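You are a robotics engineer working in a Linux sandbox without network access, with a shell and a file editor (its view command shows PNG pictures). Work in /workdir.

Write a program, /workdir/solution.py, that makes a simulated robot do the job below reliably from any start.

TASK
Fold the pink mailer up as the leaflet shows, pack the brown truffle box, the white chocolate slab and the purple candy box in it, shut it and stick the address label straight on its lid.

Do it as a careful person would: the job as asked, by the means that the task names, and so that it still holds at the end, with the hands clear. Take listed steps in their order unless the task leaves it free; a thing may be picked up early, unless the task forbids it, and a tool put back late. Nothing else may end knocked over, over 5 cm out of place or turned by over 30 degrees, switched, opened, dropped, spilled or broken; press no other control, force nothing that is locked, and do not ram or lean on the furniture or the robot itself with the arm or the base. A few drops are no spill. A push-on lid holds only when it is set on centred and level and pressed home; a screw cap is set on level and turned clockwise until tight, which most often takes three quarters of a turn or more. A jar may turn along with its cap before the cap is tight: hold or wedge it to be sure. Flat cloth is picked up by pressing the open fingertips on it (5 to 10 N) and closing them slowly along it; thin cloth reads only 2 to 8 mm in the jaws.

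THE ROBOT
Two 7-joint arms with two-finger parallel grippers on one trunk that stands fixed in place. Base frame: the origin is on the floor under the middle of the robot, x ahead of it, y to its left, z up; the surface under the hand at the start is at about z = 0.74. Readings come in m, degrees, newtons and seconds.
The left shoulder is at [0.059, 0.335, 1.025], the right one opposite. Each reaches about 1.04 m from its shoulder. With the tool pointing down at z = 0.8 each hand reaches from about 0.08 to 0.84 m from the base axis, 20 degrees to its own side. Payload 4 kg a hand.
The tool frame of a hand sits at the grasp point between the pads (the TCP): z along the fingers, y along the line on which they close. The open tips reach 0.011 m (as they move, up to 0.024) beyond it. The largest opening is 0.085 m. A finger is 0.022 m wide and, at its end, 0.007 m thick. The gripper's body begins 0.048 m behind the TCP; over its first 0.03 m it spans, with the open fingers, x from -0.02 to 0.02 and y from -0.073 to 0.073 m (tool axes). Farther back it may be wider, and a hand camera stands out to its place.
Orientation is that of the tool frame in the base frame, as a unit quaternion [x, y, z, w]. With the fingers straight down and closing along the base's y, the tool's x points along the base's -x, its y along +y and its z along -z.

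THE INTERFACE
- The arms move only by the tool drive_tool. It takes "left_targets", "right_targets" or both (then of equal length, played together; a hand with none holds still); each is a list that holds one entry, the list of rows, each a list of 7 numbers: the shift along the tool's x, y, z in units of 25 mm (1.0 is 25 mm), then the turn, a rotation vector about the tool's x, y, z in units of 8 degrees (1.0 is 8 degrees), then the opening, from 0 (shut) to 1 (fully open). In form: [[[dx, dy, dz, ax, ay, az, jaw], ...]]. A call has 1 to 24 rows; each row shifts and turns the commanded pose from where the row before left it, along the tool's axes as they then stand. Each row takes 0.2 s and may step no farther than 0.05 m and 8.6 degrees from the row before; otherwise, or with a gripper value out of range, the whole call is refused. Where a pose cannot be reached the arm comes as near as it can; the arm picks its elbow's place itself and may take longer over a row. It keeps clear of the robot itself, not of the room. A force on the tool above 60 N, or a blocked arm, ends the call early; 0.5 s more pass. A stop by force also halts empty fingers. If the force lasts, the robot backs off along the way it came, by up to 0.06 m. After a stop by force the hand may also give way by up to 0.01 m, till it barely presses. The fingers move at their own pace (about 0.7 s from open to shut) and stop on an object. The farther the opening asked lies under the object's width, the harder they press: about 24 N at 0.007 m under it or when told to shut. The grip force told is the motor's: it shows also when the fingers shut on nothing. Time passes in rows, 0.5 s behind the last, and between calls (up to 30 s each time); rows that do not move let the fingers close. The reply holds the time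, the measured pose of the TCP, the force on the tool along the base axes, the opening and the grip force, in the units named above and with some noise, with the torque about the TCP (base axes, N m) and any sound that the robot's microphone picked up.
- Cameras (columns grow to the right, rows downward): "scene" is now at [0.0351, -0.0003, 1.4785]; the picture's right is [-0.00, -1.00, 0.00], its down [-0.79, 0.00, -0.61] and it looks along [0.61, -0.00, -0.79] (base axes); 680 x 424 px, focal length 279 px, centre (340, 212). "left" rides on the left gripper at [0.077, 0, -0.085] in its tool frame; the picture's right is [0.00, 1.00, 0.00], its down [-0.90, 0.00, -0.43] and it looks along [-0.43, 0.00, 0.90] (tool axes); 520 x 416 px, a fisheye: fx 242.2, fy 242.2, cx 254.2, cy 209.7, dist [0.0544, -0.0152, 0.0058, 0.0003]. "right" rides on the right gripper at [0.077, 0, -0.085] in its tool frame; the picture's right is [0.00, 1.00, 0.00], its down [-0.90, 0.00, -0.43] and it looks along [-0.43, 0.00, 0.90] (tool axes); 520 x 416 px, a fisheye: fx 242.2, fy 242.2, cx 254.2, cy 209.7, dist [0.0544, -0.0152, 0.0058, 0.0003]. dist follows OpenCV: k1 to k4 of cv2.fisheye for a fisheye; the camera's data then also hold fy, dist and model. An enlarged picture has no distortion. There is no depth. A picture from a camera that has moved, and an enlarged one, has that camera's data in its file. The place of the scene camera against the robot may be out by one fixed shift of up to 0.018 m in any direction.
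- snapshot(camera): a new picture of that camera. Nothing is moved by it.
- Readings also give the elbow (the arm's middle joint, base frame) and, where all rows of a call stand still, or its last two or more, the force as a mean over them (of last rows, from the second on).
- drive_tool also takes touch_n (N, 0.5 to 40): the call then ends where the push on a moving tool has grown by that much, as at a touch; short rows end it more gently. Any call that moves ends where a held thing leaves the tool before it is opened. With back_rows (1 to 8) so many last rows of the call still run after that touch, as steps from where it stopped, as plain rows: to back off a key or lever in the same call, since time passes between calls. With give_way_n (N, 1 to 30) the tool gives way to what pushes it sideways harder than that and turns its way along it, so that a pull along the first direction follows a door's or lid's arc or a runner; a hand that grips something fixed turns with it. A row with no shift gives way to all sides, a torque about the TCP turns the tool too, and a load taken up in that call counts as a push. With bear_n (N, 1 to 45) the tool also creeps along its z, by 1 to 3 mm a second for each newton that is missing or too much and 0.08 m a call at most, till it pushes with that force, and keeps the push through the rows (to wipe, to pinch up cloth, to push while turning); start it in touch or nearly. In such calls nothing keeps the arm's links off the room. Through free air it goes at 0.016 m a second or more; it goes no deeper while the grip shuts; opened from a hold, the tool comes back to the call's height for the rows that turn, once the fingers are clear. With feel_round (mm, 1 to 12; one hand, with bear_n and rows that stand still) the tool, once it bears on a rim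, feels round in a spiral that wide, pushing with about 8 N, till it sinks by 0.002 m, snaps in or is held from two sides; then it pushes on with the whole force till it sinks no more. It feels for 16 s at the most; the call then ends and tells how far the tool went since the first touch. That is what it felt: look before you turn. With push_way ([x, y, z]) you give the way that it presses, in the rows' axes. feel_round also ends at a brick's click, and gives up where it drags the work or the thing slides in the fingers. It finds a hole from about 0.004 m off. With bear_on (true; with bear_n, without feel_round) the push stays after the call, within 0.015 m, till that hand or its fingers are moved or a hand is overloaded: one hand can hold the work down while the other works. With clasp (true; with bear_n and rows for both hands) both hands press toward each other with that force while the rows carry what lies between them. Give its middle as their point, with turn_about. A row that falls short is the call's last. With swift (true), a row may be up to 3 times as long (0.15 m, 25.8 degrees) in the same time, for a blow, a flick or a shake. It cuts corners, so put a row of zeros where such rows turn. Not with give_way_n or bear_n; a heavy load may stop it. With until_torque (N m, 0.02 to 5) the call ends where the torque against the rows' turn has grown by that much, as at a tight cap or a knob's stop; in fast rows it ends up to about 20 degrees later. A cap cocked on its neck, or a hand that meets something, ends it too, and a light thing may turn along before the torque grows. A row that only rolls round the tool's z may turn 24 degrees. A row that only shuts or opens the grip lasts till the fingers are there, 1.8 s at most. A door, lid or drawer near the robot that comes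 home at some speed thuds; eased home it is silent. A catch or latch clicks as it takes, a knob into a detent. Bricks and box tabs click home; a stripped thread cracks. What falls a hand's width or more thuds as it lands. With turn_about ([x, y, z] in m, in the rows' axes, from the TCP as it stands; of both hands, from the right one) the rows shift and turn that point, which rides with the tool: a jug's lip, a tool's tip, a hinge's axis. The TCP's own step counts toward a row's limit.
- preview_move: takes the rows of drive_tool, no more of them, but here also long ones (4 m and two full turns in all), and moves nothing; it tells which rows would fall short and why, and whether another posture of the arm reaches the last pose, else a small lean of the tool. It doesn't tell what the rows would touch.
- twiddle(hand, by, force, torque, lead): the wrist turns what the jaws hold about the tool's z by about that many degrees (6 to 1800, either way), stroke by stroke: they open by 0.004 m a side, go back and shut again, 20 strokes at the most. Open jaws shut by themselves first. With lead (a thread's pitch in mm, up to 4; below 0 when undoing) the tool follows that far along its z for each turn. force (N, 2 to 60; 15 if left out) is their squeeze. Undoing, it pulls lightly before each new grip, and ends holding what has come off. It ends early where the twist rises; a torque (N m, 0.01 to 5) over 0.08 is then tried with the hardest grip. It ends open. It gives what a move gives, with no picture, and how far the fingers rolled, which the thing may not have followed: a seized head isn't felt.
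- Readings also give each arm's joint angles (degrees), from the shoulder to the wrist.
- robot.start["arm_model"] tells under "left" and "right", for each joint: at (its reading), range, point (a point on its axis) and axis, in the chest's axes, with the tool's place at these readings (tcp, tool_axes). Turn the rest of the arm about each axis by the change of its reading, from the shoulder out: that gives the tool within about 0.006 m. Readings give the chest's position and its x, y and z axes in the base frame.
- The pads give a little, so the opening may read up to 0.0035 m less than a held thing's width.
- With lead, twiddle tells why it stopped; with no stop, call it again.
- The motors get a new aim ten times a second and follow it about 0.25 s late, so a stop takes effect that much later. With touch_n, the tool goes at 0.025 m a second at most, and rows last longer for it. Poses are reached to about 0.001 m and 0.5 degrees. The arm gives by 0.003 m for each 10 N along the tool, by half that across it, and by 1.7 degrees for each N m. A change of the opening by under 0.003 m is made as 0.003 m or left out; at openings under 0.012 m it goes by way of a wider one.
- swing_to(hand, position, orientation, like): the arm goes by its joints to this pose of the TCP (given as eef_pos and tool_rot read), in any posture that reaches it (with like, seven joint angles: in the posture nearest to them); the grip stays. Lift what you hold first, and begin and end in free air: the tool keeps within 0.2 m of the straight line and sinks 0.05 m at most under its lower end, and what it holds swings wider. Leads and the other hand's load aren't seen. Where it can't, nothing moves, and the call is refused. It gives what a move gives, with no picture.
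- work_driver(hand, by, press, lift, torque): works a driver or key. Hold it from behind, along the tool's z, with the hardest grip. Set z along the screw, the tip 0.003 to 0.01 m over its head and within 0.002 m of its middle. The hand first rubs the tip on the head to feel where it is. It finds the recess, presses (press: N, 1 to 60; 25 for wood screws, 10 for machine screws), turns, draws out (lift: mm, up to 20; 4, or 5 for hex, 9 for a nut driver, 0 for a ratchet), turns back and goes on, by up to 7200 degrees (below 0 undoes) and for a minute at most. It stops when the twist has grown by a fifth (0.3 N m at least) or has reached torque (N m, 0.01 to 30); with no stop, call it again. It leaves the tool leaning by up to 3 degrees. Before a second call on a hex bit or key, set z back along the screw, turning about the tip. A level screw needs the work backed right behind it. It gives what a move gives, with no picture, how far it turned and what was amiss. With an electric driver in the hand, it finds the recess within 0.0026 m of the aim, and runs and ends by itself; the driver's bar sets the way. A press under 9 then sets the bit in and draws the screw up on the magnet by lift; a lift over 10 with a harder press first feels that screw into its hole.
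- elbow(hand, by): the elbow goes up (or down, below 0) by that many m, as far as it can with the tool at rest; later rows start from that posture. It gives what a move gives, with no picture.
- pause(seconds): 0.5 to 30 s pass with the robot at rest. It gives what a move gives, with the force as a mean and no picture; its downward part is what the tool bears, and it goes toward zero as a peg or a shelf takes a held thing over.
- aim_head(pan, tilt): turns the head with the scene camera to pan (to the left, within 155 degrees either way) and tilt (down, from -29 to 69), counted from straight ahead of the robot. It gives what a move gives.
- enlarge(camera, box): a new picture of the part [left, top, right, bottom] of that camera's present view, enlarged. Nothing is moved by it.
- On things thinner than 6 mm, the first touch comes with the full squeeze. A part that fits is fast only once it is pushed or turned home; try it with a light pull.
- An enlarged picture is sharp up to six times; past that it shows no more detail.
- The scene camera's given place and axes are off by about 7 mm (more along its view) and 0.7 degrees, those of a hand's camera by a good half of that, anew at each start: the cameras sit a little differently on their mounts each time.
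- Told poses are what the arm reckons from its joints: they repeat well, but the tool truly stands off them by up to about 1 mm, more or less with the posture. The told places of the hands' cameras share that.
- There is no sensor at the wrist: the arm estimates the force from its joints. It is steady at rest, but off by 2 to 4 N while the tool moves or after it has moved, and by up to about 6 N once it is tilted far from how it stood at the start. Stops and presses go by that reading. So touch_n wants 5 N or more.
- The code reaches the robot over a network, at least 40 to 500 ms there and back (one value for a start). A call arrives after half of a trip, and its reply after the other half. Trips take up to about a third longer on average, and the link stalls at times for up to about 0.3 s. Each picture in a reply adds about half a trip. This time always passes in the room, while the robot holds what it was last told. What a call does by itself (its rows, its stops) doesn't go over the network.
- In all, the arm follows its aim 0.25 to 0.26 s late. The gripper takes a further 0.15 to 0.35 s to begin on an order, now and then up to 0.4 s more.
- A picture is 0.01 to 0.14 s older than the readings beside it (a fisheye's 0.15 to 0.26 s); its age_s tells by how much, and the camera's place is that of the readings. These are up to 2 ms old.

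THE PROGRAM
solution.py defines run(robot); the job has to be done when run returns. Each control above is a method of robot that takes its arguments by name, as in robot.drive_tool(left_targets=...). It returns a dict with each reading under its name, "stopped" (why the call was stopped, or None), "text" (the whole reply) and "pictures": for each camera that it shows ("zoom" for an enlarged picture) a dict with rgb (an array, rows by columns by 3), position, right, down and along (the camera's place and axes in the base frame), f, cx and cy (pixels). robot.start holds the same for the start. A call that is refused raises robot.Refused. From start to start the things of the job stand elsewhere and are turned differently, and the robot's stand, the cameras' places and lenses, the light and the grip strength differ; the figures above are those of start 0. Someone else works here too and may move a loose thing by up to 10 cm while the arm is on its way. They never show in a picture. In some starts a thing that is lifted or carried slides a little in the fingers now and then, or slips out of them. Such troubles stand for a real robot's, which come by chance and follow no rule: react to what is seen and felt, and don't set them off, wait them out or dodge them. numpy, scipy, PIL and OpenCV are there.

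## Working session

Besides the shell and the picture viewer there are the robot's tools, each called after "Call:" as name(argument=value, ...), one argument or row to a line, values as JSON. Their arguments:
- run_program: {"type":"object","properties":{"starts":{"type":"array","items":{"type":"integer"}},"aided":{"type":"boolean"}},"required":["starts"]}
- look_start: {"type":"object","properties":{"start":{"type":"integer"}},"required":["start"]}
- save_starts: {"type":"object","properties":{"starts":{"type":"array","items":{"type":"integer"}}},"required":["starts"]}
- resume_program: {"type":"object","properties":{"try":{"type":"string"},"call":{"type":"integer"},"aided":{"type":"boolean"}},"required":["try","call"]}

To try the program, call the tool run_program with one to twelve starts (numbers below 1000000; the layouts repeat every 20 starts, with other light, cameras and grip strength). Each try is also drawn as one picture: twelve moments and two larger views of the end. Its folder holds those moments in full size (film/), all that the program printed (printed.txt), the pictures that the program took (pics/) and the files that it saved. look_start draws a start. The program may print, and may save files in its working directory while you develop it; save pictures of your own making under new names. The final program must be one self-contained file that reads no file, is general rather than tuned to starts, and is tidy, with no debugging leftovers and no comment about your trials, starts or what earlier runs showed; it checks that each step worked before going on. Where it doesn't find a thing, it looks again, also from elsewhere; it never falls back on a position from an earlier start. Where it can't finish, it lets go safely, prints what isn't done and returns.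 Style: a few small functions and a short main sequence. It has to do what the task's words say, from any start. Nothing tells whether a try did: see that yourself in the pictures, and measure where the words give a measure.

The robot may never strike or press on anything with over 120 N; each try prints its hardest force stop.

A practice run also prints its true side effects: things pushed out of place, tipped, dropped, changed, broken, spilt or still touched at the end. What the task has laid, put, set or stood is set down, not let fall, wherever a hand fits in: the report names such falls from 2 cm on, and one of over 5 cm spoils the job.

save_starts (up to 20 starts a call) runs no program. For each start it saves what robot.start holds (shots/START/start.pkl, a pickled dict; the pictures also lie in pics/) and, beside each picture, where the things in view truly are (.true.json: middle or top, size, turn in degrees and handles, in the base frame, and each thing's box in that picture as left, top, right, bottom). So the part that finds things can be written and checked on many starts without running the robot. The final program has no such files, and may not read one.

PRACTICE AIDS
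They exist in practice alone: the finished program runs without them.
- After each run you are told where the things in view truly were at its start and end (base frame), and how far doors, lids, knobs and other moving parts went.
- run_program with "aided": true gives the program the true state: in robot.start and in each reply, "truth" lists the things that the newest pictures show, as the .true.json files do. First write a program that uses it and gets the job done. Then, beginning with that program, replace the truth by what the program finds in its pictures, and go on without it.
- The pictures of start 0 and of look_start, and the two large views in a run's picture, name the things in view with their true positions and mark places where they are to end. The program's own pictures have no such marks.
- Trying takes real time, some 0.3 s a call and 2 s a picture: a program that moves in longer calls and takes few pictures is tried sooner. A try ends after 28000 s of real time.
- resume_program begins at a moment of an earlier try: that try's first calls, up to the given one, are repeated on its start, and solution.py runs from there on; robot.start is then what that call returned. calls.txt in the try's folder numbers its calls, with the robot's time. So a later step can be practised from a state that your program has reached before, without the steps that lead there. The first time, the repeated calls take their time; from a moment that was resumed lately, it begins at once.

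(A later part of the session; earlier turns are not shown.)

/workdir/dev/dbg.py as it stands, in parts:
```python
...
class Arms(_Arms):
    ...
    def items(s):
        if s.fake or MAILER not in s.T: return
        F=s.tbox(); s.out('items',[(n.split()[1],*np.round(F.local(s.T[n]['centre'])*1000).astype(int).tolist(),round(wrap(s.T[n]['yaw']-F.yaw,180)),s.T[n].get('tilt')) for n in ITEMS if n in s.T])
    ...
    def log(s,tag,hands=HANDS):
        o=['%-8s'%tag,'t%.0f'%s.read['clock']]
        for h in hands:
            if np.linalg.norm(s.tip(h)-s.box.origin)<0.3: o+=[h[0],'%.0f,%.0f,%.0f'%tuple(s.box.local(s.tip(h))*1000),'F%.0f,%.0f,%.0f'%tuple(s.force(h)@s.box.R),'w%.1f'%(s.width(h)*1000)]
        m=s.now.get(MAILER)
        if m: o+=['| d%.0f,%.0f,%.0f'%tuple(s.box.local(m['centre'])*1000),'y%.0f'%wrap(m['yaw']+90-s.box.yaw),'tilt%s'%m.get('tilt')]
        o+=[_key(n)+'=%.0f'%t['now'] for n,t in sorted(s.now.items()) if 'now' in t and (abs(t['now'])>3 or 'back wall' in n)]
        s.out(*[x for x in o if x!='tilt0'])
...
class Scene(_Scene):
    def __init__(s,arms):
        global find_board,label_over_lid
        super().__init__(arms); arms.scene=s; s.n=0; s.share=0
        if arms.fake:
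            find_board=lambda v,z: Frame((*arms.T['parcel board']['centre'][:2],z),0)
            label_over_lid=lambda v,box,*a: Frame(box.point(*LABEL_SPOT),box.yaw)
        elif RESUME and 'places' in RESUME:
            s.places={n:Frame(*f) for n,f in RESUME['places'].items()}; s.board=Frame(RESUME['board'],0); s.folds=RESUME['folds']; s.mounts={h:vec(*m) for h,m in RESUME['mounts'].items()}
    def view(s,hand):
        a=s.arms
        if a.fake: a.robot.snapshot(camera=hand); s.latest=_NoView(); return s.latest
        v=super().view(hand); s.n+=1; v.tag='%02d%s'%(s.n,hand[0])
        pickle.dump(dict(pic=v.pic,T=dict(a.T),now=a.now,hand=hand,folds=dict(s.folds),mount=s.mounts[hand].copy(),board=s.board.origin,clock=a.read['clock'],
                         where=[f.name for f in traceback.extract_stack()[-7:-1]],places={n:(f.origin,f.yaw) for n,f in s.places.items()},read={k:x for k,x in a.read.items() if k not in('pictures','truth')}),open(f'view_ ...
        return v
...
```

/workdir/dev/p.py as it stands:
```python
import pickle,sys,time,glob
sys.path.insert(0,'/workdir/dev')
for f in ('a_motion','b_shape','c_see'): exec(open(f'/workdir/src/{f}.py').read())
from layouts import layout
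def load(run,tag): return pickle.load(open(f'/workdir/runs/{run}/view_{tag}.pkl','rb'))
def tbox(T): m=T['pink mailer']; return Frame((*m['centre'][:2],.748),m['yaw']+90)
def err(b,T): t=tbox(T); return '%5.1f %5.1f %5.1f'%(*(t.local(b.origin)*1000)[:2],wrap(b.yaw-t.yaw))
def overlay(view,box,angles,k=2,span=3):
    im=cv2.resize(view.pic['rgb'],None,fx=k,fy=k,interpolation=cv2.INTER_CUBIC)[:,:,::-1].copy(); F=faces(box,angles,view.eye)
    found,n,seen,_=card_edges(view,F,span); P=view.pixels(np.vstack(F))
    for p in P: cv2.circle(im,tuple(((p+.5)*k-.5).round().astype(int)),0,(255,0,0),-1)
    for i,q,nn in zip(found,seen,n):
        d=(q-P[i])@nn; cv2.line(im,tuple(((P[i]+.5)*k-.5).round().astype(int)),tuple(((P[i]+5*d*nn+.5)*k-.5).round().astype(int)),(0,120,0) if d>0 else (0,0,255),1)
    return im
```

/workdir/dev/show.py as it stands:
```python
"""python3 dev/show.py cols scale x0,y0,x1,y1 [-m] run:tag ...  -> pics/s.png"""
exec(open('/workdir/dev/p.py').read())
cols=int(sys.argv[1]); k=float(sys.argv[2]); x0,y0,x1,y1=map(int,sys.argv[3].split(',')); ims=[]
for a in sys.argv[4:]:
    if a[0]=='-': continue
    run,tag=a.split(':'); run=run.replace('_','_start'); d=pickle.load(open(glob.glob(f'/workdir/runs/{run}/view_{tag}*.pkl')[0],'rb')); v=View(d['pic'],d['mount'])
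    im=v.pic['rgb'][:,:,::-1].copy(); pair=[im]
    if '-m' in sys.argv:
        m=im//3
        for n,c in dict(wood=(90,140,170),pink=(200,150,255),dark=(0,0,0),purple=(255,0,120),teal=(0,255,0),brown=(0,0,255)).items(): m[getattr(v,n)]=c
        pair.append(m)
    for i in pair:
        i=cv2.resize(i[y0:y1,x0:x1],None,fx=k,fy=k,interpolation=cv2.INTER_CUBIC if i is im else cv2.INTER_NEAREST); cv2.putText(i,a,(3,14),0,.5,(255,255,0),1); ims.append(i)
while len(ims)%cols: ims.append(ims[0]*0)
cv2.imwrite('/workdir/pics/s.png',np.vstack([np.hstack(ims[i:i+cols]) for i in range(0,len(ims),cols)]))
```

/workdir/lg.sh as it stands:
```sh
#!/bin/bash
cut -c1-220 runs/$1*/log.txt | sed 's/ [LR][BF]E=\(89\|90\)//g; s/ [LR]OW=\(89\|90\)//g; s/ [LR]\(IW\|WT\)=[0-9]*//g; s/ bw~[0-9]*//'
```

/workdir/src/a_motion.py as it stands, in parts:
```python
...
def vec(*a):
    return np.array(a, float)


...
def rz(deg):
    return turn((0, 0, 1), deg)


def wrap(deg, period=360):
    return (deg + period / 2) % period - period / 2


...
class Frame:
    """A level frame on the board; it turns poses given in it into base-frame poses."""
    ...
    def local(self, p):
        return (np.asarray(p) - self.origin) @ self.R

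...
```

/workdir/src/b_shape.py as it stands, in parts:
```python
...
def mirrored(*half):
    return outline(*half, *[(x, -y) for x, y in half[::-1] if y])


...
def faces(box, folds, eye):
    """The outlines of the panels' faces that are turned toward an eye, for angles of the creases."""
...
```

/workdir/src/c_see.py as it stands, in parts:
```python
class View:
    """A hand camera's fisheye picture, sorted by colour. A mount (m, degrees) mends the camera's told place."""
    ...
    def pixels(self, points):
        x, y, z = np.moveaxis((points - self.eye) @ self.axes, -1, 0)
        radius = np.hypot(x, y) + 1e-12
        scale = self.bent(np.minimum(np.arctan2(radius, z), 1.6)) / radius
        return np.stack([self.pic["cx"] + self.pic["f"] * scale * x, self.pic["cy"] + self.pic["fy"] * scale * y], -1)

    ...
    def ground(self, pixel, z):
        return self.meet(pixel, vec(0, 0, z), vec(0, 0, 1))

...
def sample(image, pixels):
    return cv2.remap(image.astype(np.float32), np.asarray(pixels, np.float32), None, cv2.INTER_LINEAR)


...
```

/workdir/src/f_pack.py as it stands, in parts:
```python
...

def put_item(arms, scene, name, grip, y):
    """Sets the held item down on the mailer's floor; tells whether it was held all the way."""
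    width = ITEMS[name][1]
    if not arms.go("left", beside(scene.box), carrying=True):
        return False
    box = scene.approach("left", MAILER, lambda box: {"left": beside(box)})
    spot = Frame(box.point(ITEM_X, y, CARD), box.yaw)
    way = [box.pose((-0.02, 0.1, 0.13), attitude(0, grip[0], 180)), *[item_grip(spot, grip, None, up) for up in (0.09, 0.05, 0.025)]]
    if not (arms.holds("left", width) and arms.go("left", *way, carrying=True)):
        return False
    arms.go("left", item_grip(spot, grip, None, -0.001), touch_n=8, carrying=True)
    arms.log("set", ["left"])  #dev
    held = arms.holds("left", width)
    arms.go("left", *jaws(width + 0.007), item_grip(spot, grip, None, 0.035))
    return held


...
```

View /workdir/pics/s.png

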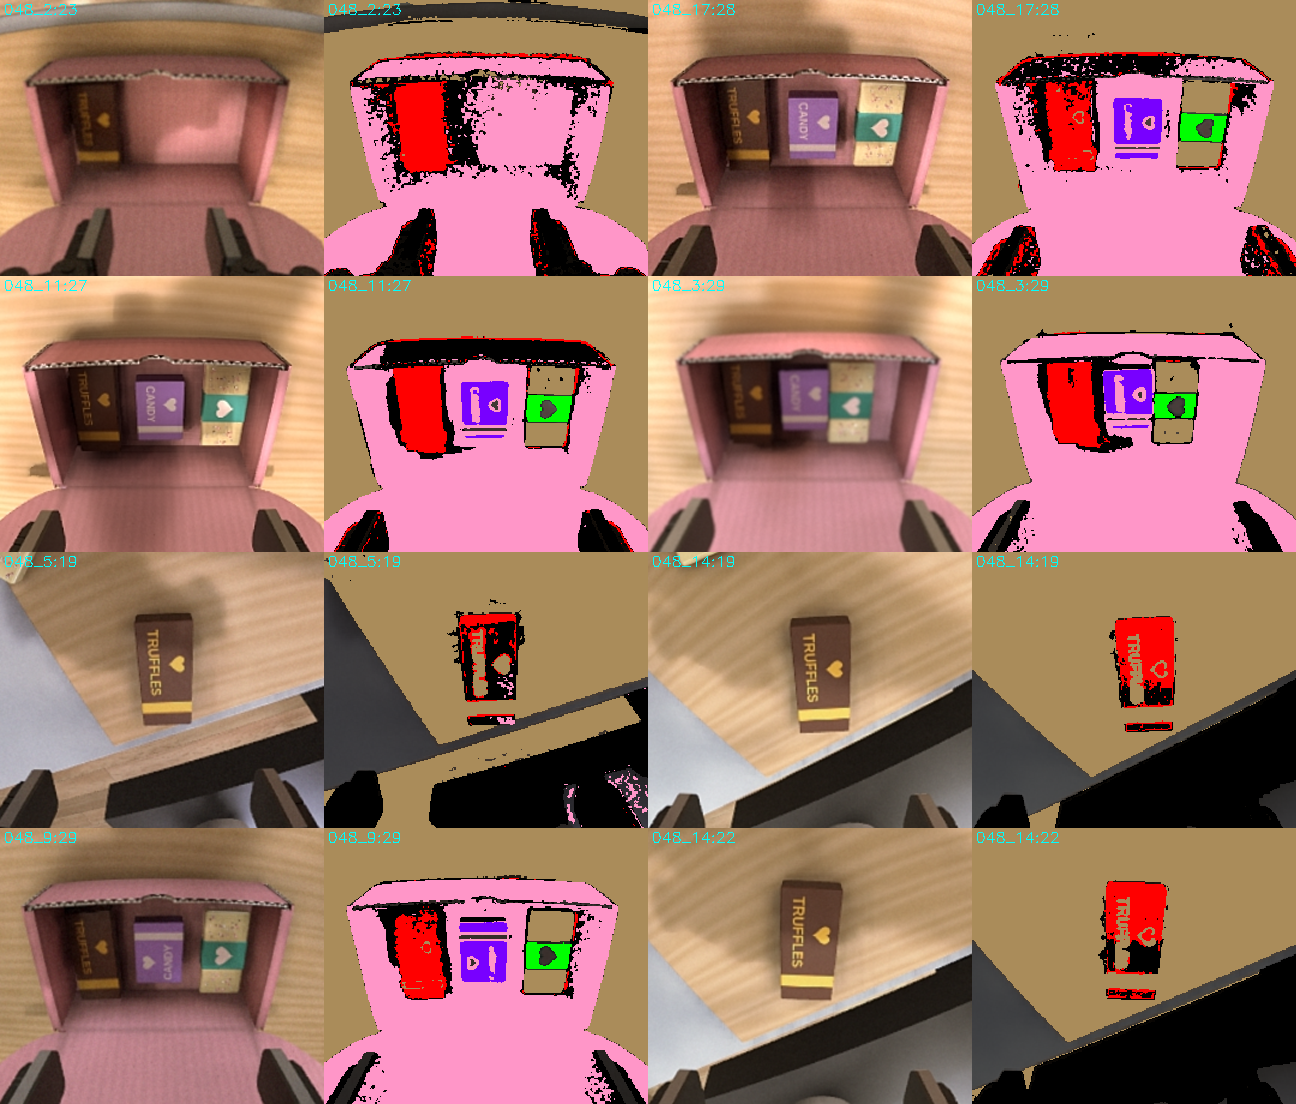

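```bash
cd /workdir; cat > /tmp/v.py <<'E'
exec(open('/workdir/dev/p.py').read())
ITEMS={"brown truffle box":(0.09, 0.04, 0.019),"white chocolate slab":(0.085, 0.04, 0.016),"purple candy box":(0.06, 0.042, 0.019)}
rows=[]
for name,size in ITEMS.items():
    ims=[]
    for f in sorted(glob.glob('/workdir/runs/04[78]*/view_*l.pkl')):
        d=pickle.load(open(f,'rb'))
        if 'take_item' not in d['where'] or name not in d['now']: continue
        t=d['now'][name]; v=View(d['pic'],d['mount']); F=Frame(vec(*t['centre'])+(0,0,size[2]/2),t['yaw'])
        if np.linalg.norm(v.pixels(F.origin)-(254,180))>45 or np.linalg.norm(v.eye-F.origin)>.27: continue
        g=np.stack(np.meshgrid(np.arange(-.05,.05,.00025),-np.arange(-.025,.025,.00025),0),-1)[:,:,0]
        ims.append(sample(v.pic['rgb'],v.pixels(F.origin+g@F.R.T)))
    print(name,len(ims))
    rows.append(np.hstack([ims[0],ims[3],np.mean(ims,0)]))
im=np.vstack(rows)[:,:,::-1].astype(np.uint8).copy()
for x in range(0,1200,40): im[::4,x]=0
for y in range(20,600,40): im[y,::4]=0
cv2.imwrite('/workdir/pics/s.png',im)
E
python3 /tmp/v.py
```

```text
brown truffle box 13
white chocolate slab 10
purple candy box 10
```

View /workdir/pics/s.png

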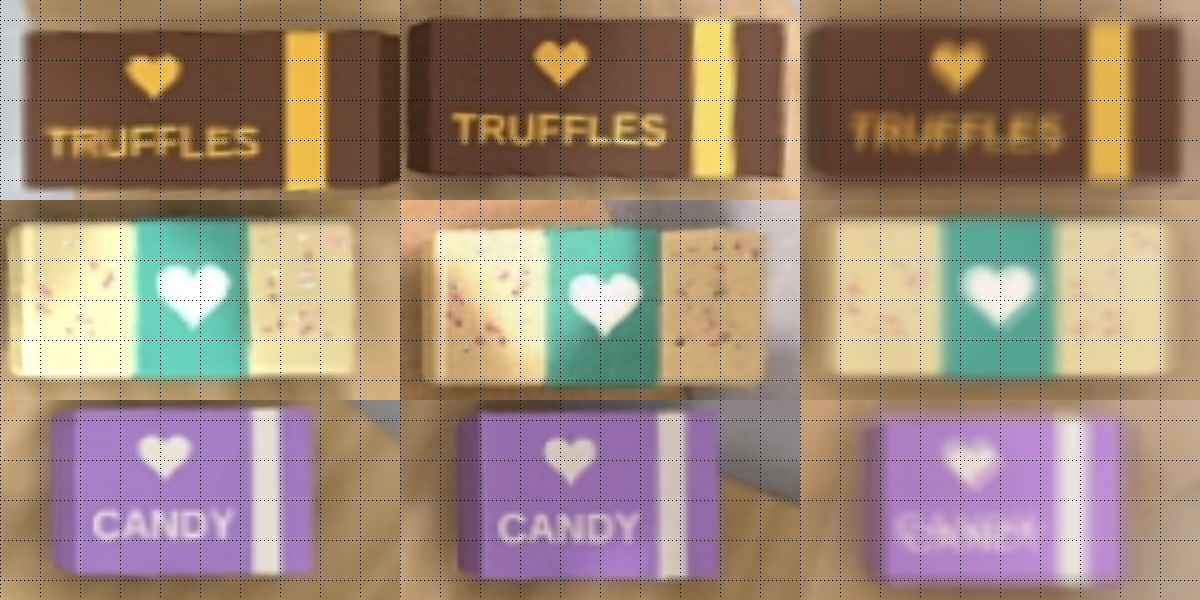

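```bash
cd /workdir; cat > /tmp/pm.py <<'E'
# Each item's print: its half size (mm), its ground colour, and patches (x0, y0, x1, y1, colour) on that.
PRINTS = {"brown truffle box": ((42, 17), (100, 64, 50), [(22, -20, 33, 20, (230, 180, 75)), (-16, 5, -5, 14, (215, 165, 72)), (-37, -12, 16, -4, (155, 112, 60))]),
          "white chocolate slab": ((34, 25), (228, 208, 155), [(-14, -20, 14, 20, (85, 165, 145)), (-7, -5, 7, 8, (235, 238, 230))]),
          "purple candy box": ((27, 18), (172, 122, 202), [(14, -21, 22, 21, (230, 220, 215)), (-12, 5, -2, 14, (225, 212, 214)), (-25, -12, 10, -4, (200, 170, 208))])}


def tones(rgb):
    """Brightness, redness and blueness on scales that do not depend on the light."""
    r, g, b = cv2.split(np.log(rgb.astype(np.float32) + 4))
    return cv2.merge([0.6 * g, r - g, b - g])


def match_print(view, name, place, turns, step, span):
    """The best match, and its score, of an item's print on a level plane round a place."""
    (half_x, half_y), ground, patches = PRINTS[name]
    x, y = np.meshgrid(*[np.arange(-int(half / step), int(half / step) + 1) * step for half in (half_x, half_y)])
    drawn = np.zeros((*x.shape, 3)) + ground
    for x0, y0, x1, y1, colour in patches:
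        inside = np.minimum(np.minimum(x - x0, x1 - x), np.minimum(y - y0, y1 - y))
        drawn += np.clip(0.5 + inside / (step + 2), 0, 1)[..., None] * (colour - drawn)
    template, n = tones(drawn), int(span / step)
    grid = np.stack(np.meshgrid(*[np.arange(-n, n + 1) * step / 1000] * 2, 0), -1)[:, :, 0]
    plan, out = sample(view.tones, view.pixels(place.origin + grid @ place.R.T)), []
    for by in turns:
        image = cv2.warpAffine(plan, cv2.getRotationMatrix2D((n, n), by, 1), plan.shape[:2])
        dy, dx = x.shape[0] // 2, x.shape[1] // 2
        tint = cv2.blur(image, x.shape[::-1])[dy:-dy, dx:-dx] - template.mean((0, 1))
        score = cv2.matchTemplate(image, template, cv2.TM_CCOEFF_NORMED) - np.maximum(np.hypot(tint[..., 1], tint[..., 2]) - TINT, 0)
        _, best, _, (column, row) = cv2.minMaxLoc(score)
        out.append((best, Frame(place.origin + rz(place.yaw + by) @ grid[row + dy, column + dx], place.yaw + by)))
    return max(out, key=lambda pair: pair[0])


def find_print(view, name, z):
    height = 1000 * (view.eye[2] - z)
    _, place = match_print(view, name, Frame(view.ground((view.pic["cx"], view.pic["cy"]), z), 0), range(0, 360, 12), height / 140, 1.2 * height)
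    return match_print(view, name, place, range(-10, 11), 0.6, 52)
TINT=0.2
E
cat > /tmp/v.py <<'E'
exec(open('/workdir/dev/p.py').read()); exec(open('/tmp/pm.py').read())
cv2.setNumThreads(1)
ITEMS={"brown truffle box":(0.09, 0.04, 0.019),"white chocolate slab":(0.085, 0.04, 0.016),"purple candy box":(0.06, 0.042, 0.019)}
def one(f):
    d=pickle.load(open(f,'rb')); v=View(d['pic'],d['mount']); v.tones=tones(cv2.GaussianBlur(v.pic['rgb'].astype(np.float32),(0,0),.7)); out=[]
    w=[x for x in d['where'] if x in('take_item','look_in','seek','survey','put_item')]
    if not w: return out
    for name,size in ITEMS.items():
        t=d['T'].get(name); z=.748+size[2]+(.003 if t and t['centre'][2]>.7485+size[2]/2+.001 else 0)
        t0=time.process_time(); s,p=find_print(v,name,z); dt=time.process_time()-t0
        e=None; px=None
        if t: F=Frame(t['centre'],t['yaw']); e=(*F.local(p.origin)[:2]*1000,wrap(p.yaw-F.yaw)); px=v.pixels(F.origin).round()
        out.append((f.split('runs/')[1].replace('_start','_').replace('/view_',':')[:-4],w[-1],name.split()[1],name in d['now'],s,e,px,dt))
    return out
from multiprocessing import Pool
R=sum(Pool(2).map(one,sorted(glob.glob('/workdir/runs/04[78]*/view_*l.pkl'))),[])
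pickle.dump(R,open('/tmp/R.pkl','wb'))
E
cat > /tmp/r.py <<'E'
import pickle,numpy as np
R=pickle.load(open('/tmp/R.pkl','rb')); print(len(R),'time',np.mean([r[7] for r in R]))
for n in ('truffle','chocolate','candy'):
  ok=lambda r: r[5] and np.hypot(*r[5][:2])<20
  for w in ('survey','take_item','look_in','seek'):
    g=[r for r in R if r[2]==n and r[1]==w and ok(r)]; E=np.abs([r[5] for r in g]); E[:,2]=np.minimum(E[:,2],180-E[:,2])
    print(n,w,len(g),'score',np.percentile([r[4] for r in g],[0,10,50]).round(2),'err med',np.median(E,0).round(1),'90%',np.percentile(E,90,axis=0).round(1))
  b=sorted([r for r in R if r[2]==n and not ok(r)],key=lambda r:-r[4])
  print('  wrong',len(b),[(r[0],r[1],r[3],round(r[4],2)) for r in b[:7]])
  print('  missed',[(r[0],r[1],round(r[4],2),r[6].astype(int).tolist()) for r in b if r[3] and r[1]!='put_item' and 100<r[6][0]<420 and 60<r[6][1]<250][:14])
E
time python3 /tmp/v.py; python3 /tmp/r.py
```

```text
540 time 0.8296037834537041
truffle survey 23 score [0.42 0.8  0.87] err med [2.5 2.8 0. ] 90% [6.3 6.5 1.8]
truffle take_item 13 score [0.83 0.89 0.93] err med [0.7 1.1 0. ] 90% [1.2 2.  1. ]
truffle look_in 67 score [0.68 0.7  0.79] err med [0.6 2.  1. ] 90% [1.4 3.5 2. ]
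truffle seek 5 score [0.73 0.8  0.93] err med [1.5 1.3 0. ] 90% [1.7 2.7 1. ]
  wrong 63 [('047_1:21l', 'put_item', True, 0.57), ('048_9:20l', 'put_item', True, 0.52), ('048_3:20l', 'put_item', True, 0.5), ('048_19:20l', 'put_item', True, 0.49), ('047_0:20l', 'put_item', True, 0.49), ('048_5:25l', 'put_item', True, 0.48), ('048_14:23l', 'put_item', True, 0.48)]
  missed []
chocolate survey 23 score [0.6  0.7  0.76] err med [2.8 3.9 1. ] 90% [8.7 7.3 7. ]
chocolate take_item 19 score [0.55 0.57 0.81] err med [1.5 0.8 1. ] 90% [ 3.5  2.7 27. ]
chocolate look_in 58 score [0.59 0.72 0.74] err med [0.8 1.  2. ] 90% [1.6 3.  4. ]
chocolate seek 9 score [0.68 0.74 0.77] err med [2.9 0.7 0. ] 90% [4.8 1.8 1.2]
  wrong 62 [('048_3:23l', 'put_item', True, 0.6), ('047_1:24l', 'put_item', True, 0.58), ('048_5:28l', 'put_item', True, 0.58), ('048_14:26l', 'put_item', True, 0.56), ('048_17:24l', 'put_item', True, 0.56), ('048_9:25l', 'put_item', True, 0.56), ('048_19:25l', 'put_item', True, 0.55)]
  missed []
candy survey 18 score [0.45 0.87 0.92] err med [2.7 4.  0. ] 90% [6.  8.4 1. ]
candy take_item 23 score [0.38 0.9  0.93] err med [1.1 1.1 0. ] 90% [3.2 2.3 1. ]
candy look_in 43 score [0.83 0.85 0.94] err med [0.8 1.  0. ] 90% [1.6 2.4 1. ]
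candy seek 7 score [0.86 0.88 0.92] err med [0.9 0.6 0. ] 90% [2.8 4.1 1. ]
  wrong 76 [('047_0:26l', 'put_item', True, 0.51), ('047_1:27l', 'put_item', True, 0.48), ('048_5:31l', 'put_item', True, 0.48), ('048_9:28l', 'put_item', True, 0.48), ('048_3:26l', 'put_item', True, 0.48), ('048_19:30l', 'put_item', True, 0.47), ('048_11:26l', 'put_item', True, 0.47)]
  missed [('048_5:20l', 'seek', 0.35, [161, 245])]
real	3m51.955s
user	6m59.441s
sys	0m32.631s
```

```bash
cd /workdir; cat > /tmp/v2.py <<'E'
exec(open('/workdir/dev/p.py').read()); exec(open('/tmp/pm.py').read())
R=pickle.load(open('/tmp/R.pkl','rb')); name="white chocolate slab"
G=[r for r in R if r[2]=='chocolate' and r[5] and np.hypot(*r[5][:2])<20 and r[1]!='put_item']
V=[]
for r in G:
    run,tag=r[0].split(':'); d=load(run.replace('_','_start'),tag); v=View(d['pic'],d['mount']); v.tones=tones(cv2.GaussianBlur(v.pic['rgb'].astype(np.float32),(0,0),.7)); V.append((r,d,v))
W=(235,238,230);T=(85,165,145)
for half,patches in [((34,25),[(-14,-20,14,20,T),(-7,-5,7,8,W)]),((36,17),[(-14,-20,14,20,T),(-7,-5,7,8,W)]),((36,17),[(-14,-20,14,20,T),(-8,0,8,8,W),(-4,-6,4,2,W)]),((26,18),[(-14,-22,14,22,T),(-8,0,8,8,W),(-4,-6,4,2,W)]),((26,23),[(-14,-20,14,20,T),(-8,0,8,8,W),(-4,-6,4,2,W)])]:
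    PRINTS[name]=(half,(228,208,155),patches); o=[]
    for r,d,v in V:
        t=d['T'][name]; F=Frame(vec(*t['centre'])+(0,0,.008),t['yaw'])
        s,p=match_print(v,name,F,range(-10,11),.6,52); o.append((s,*np.abs(F.local(p.origin)[:2]*1000),abs(wrap(p.yaw-F.yaw))))
    o=np.array(o); print(half,len(patches))
    for w in('take_item','look_in','survey'):
        k=o[[r[1]==w for r,_,_ in V]]; print('  ',w,np.percentile(k[:,0],[0,10,50]).round(2),np.median(k[:,1:],0).round(1),k[:,1:].max(0).round(1))
E
python3 /tmp/v2.py
```

```text
(34, 25) 2
   take_item [0.36 0.7  0.82] [1.2 1.2 1. ] [ 5.4 27.   2. ]
   look_in [0.72 0.72 0.74] [0.7 1.2 2. ] [2.4 3.5 4. ]
   survey [0.58 0.72 0.77] [3.  4.2 1. ] [ 9.9 15.6  3. ]
(36, 17) 2
   take_item [0.47 0.8  0.95] [1.2 0.6 1. ] [ 5.9 26.4 10. ]
   look_in [0.86 0.88 0.93] [0.6 0.6 0. ] [2.4 3.  3. ]
   survey [0.78 0.89 0.94] [3.  3.6 0. ] [10.1 15.   8. ]
(36, 17) 3
   take_item [0.49 0.81 0.96] [1.2 0.6 0. ] [ 5.8 25.8 10. ]
   look_in [0.87 0.89 0.94] [0.6 0.6 0. ] [2.4 3.  2. ]
   survey [0.78 0.9  0.94] [3.  3.1 0. ] [ 9.9 14.4  9. ]
(26, 18) 3
   take_item [0.56 0.86 0.96] [1.2 0.6 0. ] [ 5.4  4.  10. ]
   look_in [0.88 0.92 0.94] [0.6 0.6 0. ] [2.4 3.  1. ]
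   survey [0.88 0.9  0.93] [3.  3.6 0. ] [ 9.8 15.   1. ]
(26, 23) 3
   take_item [0.58 0.76 0.86] [1.2 0.6 1. ] [ 6.1  3.5 10. ]
   look_in [0.77 0.79 0.81] [0.6 1.2 1. ] [2.4 3.  4. ]
   survey [0.68 0.78 0.81] [3.  3.8 0. ] [ 9.9 15.6  3. ]
```

```bash
cd /workdir; ls runs/048_start3/view_* | tail -1; python3 dev/show.py 4 0.8 60,20,460,360 -m 048_2:10 048_2:12 048_2:22 048_3:34 048_17:17 048_17:27; ./lg.sh 048_start3 | tail -12 | cut -c1-150
```

```text
runs/048_start3/view_34l.pkl
  label pinched t449 [ 0.1 -0.2  2.5] yaw 0.39 tilt 0 True R [-20.4 -22.7   2. ] [-1. -1.  3.] w0.5 L [-1.  0.  1.]
  label off t452 [-29.9  -1.4  52.5] yaw 0.39 tilt 15 True R [-50.1 -22.6  60. ] [-1. -1. -0.] w0.5 L [-0.  0.  2.]
  see 32l mailer 0.93 0.2s err 4.3,1.6,-0.4 was 4.6,1.8,-0.4 lid=92
  label over t457 [ 0.9 -1.9 37.2] yaw 0.38 tilt 15 True R [-20.1 -23.3  44.8] [-1.  0. -0.] w0.5 L [-0. -1.  0.]
  label seen t457 [ 1.  -4.6 37.2] yaw 2.66 tilt 15 True R [-19.2 -26.7  44.8] [-1.  0. -0.] w0.5 L [-0. -1.  0.]
  label laid t460 [ 1.  -0.9  6.2] yaw 1.38 tilt 10 True R [-20.4 -23.2   8.8] [-2.  0. -0.] w0.5 L [-1. -0.  0.]
  label pressed t463 [ 1.  -0.9  6.2] yaw 1.38 tilt 13 True R [-20.3 -23.2   9.2] [-1.  0. -1.] w0.5 L [-2.  1.  8.]
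  label left t466 [-0.1 -2.9 -1.8] yaw 0.38 tilt 4 True R [-19.8 -63.1  12.9] [-3.  0. -1.] w8.0 L [-1.  1.  7.]
  label wiped t476 [-0.1 -2.9 -2.8] yaw 0.38 tilt 2 True R [  24.6 -256.6  156.4] [ 1. -1.  0.] w8.0 L [-0. -1. -0.]
  see 34l mailer 0.91 0.2s err 4.6,1.4,-0.5 was 4.3,1.6,-0.4 lid=92
label MISSED
end      t478 l 19,10,182 F-0,-0,-0 w0.0 | d-5,-1,1 y1 BW=91 FW=89 LLW=103 L=92 TF=88
```

View /workdir/pics/s.png

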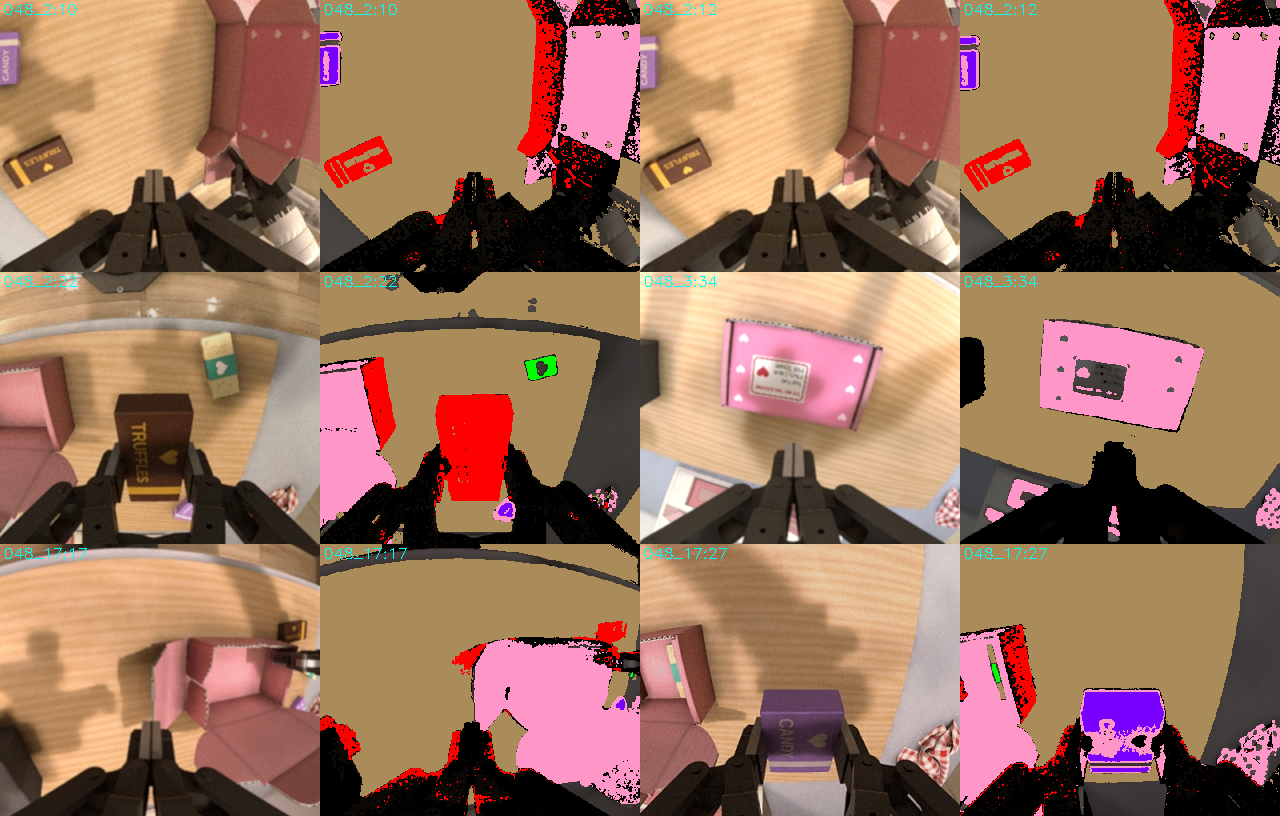

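```bash
cd /workdir; cat > /tmp/v.py <<'E'
exec(open('/workdir/dev/p.py').read())
import matplotlib; matplotlib.use('Agg'); import matplotlib.pyplot as plt
runs=sorted(glob.glob('/workdir/runs/04[78]*'))
fig,ax=plt.subplots(2,5,figsize=(15,6.4),sharex=True,sharey=True)
for a,run in zip(ax.flat,runs):
    C=[];W=[];D=[]
    for f in sorted(glob.glob(run+'/view_*l.pkl')):
        d=pickle.load(open(f,'rb'))
        if 'pink mailer' not in d['now'] or 'seek' in d['where'] or 'put_item' in d['where']: continue
        v=View(d['pic'],d['mount']); box=tbox(d['T']); m=v.drawn(faces(box,{k:x[0] for k,x in d['folds'].items()},v.eye))
        bd=v.drawn([vec(*d['T']['parcel board']['centre'][:2],.748)+mirrored((-.22,.38),(.22,.38))])
        r,g,b=cv2.split(cv2.GaussianBlur(v.pic['rgb'].astype(np.float32),(0,0),.7)+4); X=np.dstack([np.log(r/g),np.log(b/g),g])
        up=np.zeros_like(m); up[:225]=1
        c=(cv2.erode(m,np.ones((9,9)))&up)>0; w=(bd&~cv2.dilate(m,np.ones((15,15)))&up)>0
        fing=np.zeros_like(m); fing[300:400,200:310]=1
        C.append(X[c][::23]); W.append(X[w][::61]); D.append(X[fing>0][::61])
    for P,col in ((W,'orange'),(C,'m'),(D,'k')): P=np.vstack(P); P=P[(P[:,2]<70)] if col=='k' else P; a.plot(P[:,0],P[:,1],',',color=col,alpha=.6)
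    a.plot([.9,.29,-.1],[-.14,-.14,.25],'b',lw=.6); a.plot([.25,.9],[-.1,-.45],'g',lw=.6); a.set_title(run[-10:],fontsize=8); a.grid(lw=.3); a.set_xlim(-.2,1); a.set_ylim(-.9,.4)
plt.tight_layout(); plt.savefig('/workdir/pics/s.png',dpi=90)
E
python3 /tmp/v.py 2>&1 | tail -3
```

```text
    import matplotlib; matplotlib.use('Agg'); import matplotlib.pyplot as plt
    ^^^^^^^^^^^^^^^^^
ModuleNotFoundError: No module named 'matplotlib'
```

View /workdir/pics/s.png

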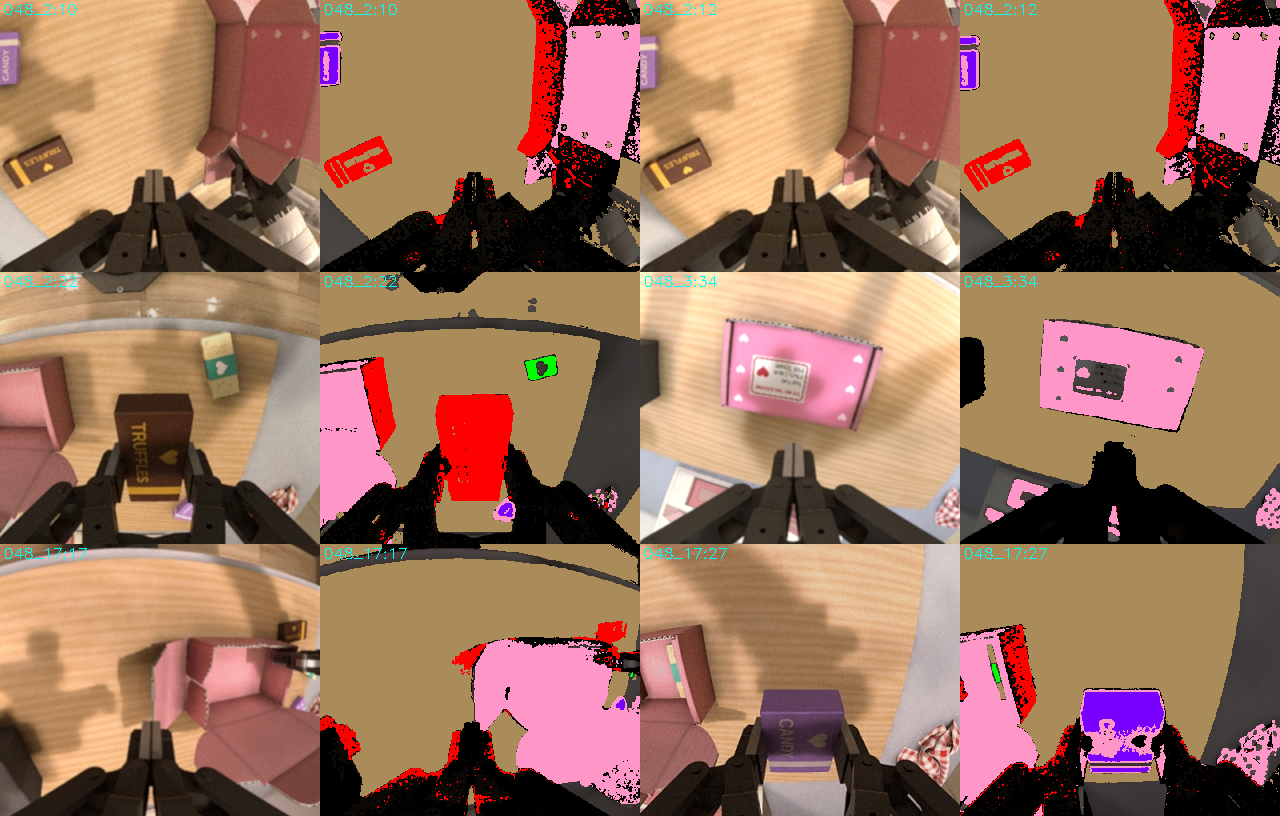

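```bash
cd /workdir; cat > /tmp/v.py <<'E'
exec(open('/workdir/dev/p.py').read())
runs=sorted(glob.glob('/workdir/runs/04[78]*')); ims=[]
xy=lambda P:(np.clip(((P[:,0]+.2)*210).astype(int),0,249),np.clip(((.4-P[:,1])*210).astype(int),0,269))
for run in runs:
    C=[];W=[];D=[]
    for f in sorted(glob.glob(run+'/view_*l.pkl')):
        d=pickle.load(open(f,'rb'))
        if 'pink mailer' not in d['now'] or 'seek' in d['where'] or 'put_item' in d['where'] or 'parcel board' not in d['T']: continue
        v=View(d['pic'],d['mount']); box=tbox(d['T']); m=v.drawn(faces(box,{k:x[0] for k,x in d['folds'].items()},v.eye))
        bd=v.drawn([vec(*d['T']['parcel board']['centre'][:2],.748)+mirrored((-.22,.38),(.22,.38))])
        r,g,b=cv2.split(cv2.GaussianBlur(v.pic['rgb'].astype(np.float32),(0,0),.7)+4); X=np.dstack([np.log(r/g),np.log(b/g),g])
        up=np.zeros_like(m); up[:225]=1
        c=(cv2.erode(m,np.ones((9,9)))&up)>0; w=(bd&~cv2.dilate(m,np.ones((15,15)))&up)>0
        fing=np.zeros_like(m); fing[300:400,200:310]=1
        C.append(X[c][::23]); W.append(X[w][::61]); D.append(X[fing>0][::161])
    im=np.full((270,250,3),255,np.uint8); im[:,::42]=220; im[::42]=220
    for P,col in ((W,(0,160,255)),(C,(255,0,255)),(D,(0,0,0))): P=np.vstack(P); P=P[(P[:,2]<70)] if col==(0,0,0) else P; x,y=xy(P); im[y,x]=col
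    cv2.polylines(im,[np.c_[xy(vec((.9,-.14),(.29,-.14),(-.1,.25)))].astype(np.int32)],0,(255,0,0)); cv2.polylines(im,[np.c_[xy(vec((.25,-.1),(.9,-.45)))].astype(np.int32)],0,(0,160,0))
    cv2.putText(im,run[-10:],(130,12),0,.4,0); ims.append(im); print(run[-10:],np.median(np.vstack(W),0).round(2))
cv2.imwrite('/workdir/pics/s.png',np.vstack([np.hstack(ims[:5]),np.hstack(ims[5:])]))
E
python3 /tmp/v.py 2>&1 | tail -10
```

```text
047_start0 [ 1.800e-01 -2.700e-01  1.825e+02]
047_start1 [  0.24  -0.3  169.55]
48_start11 [  0.22  -0.27 193.82]
48_start14 [  0.2   -0.26 168.1 ]
48_start17 [  0.25  -0.28 181.29]
48_start19 [ 1.9000e-01 -2.7000e-01  2.0067e+02]
048_start2 [  0.25  -0.36 170.42]
048_start3 [ 1.8000e-01 -2.3000e-01  1.8901e+02]
048_start5 [  0.22  -0.25 158.82]
048_start9 [  0.2   -0.3  151.89]
```

View /workdir/pics/s.png

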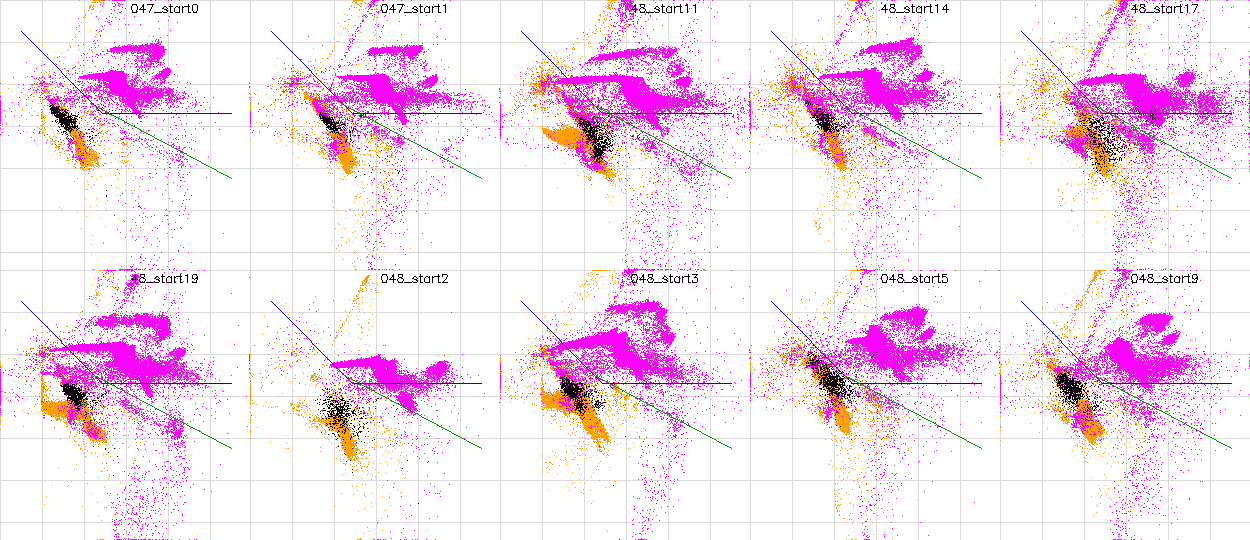

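```bash
cd /workdir; cat > /tmp/v.py <<'E'
exec(open('/workdir/dev/p.py').read())
ims=[]
for run in ('048_start3','048_start5','048_start9'):
    d=pickle.load(open(sorted(glob.glob(f'/workdir/runs/{run}/view_*l.pkl'))[-1],'rb'))
    t=d['now']['address label']; v=View(d['pic'],d['mount']); F=Frame(vec(*t['centre']),t['yaw']+90)
    g=np.stack(np.meshgrid(np.arange(-.04,.04,.0002),-np.arange(-.04,.04,.0002),0),-1)[:,:,0]
    ims.append(sample(v.pic['rgb'],v.pixels(F.origin+g@F.R.T))); print(ims[-1][100,200],ims[-1][310,200],ims[-1][200,30],ims[-1][80:250,130:230].mean((0,1)))
im=np.hstack(ims)[:,:,::-1].astype(np.uint8).copy()
for x in range(0,1200,50): im[::4,x]=0
for y in range(0,400,50): im[y,::4]=0
cv2.imwrite('/workdir/pics/s.png',im)
E
python3 /tmp/v.py
```

```text
[165.5     151.73438 139.8125 ] [187.29688  111.078125 107.875   ] [229.5625 125.1875 154.375 ] [183.71794 171.25935 160.82529]
[200.25  183.125 171.875] [190.11914 111.14844 104.77539] [216.70312  114.265625 140.60156 ] [200.44003 181.84091 172.48479]
[145.52441  133.41602  120.430664] [160.3457    71.10449   65.274414] [209.48828 114.8125  137.82422] [185.49608 173.51758 160.42535]
```

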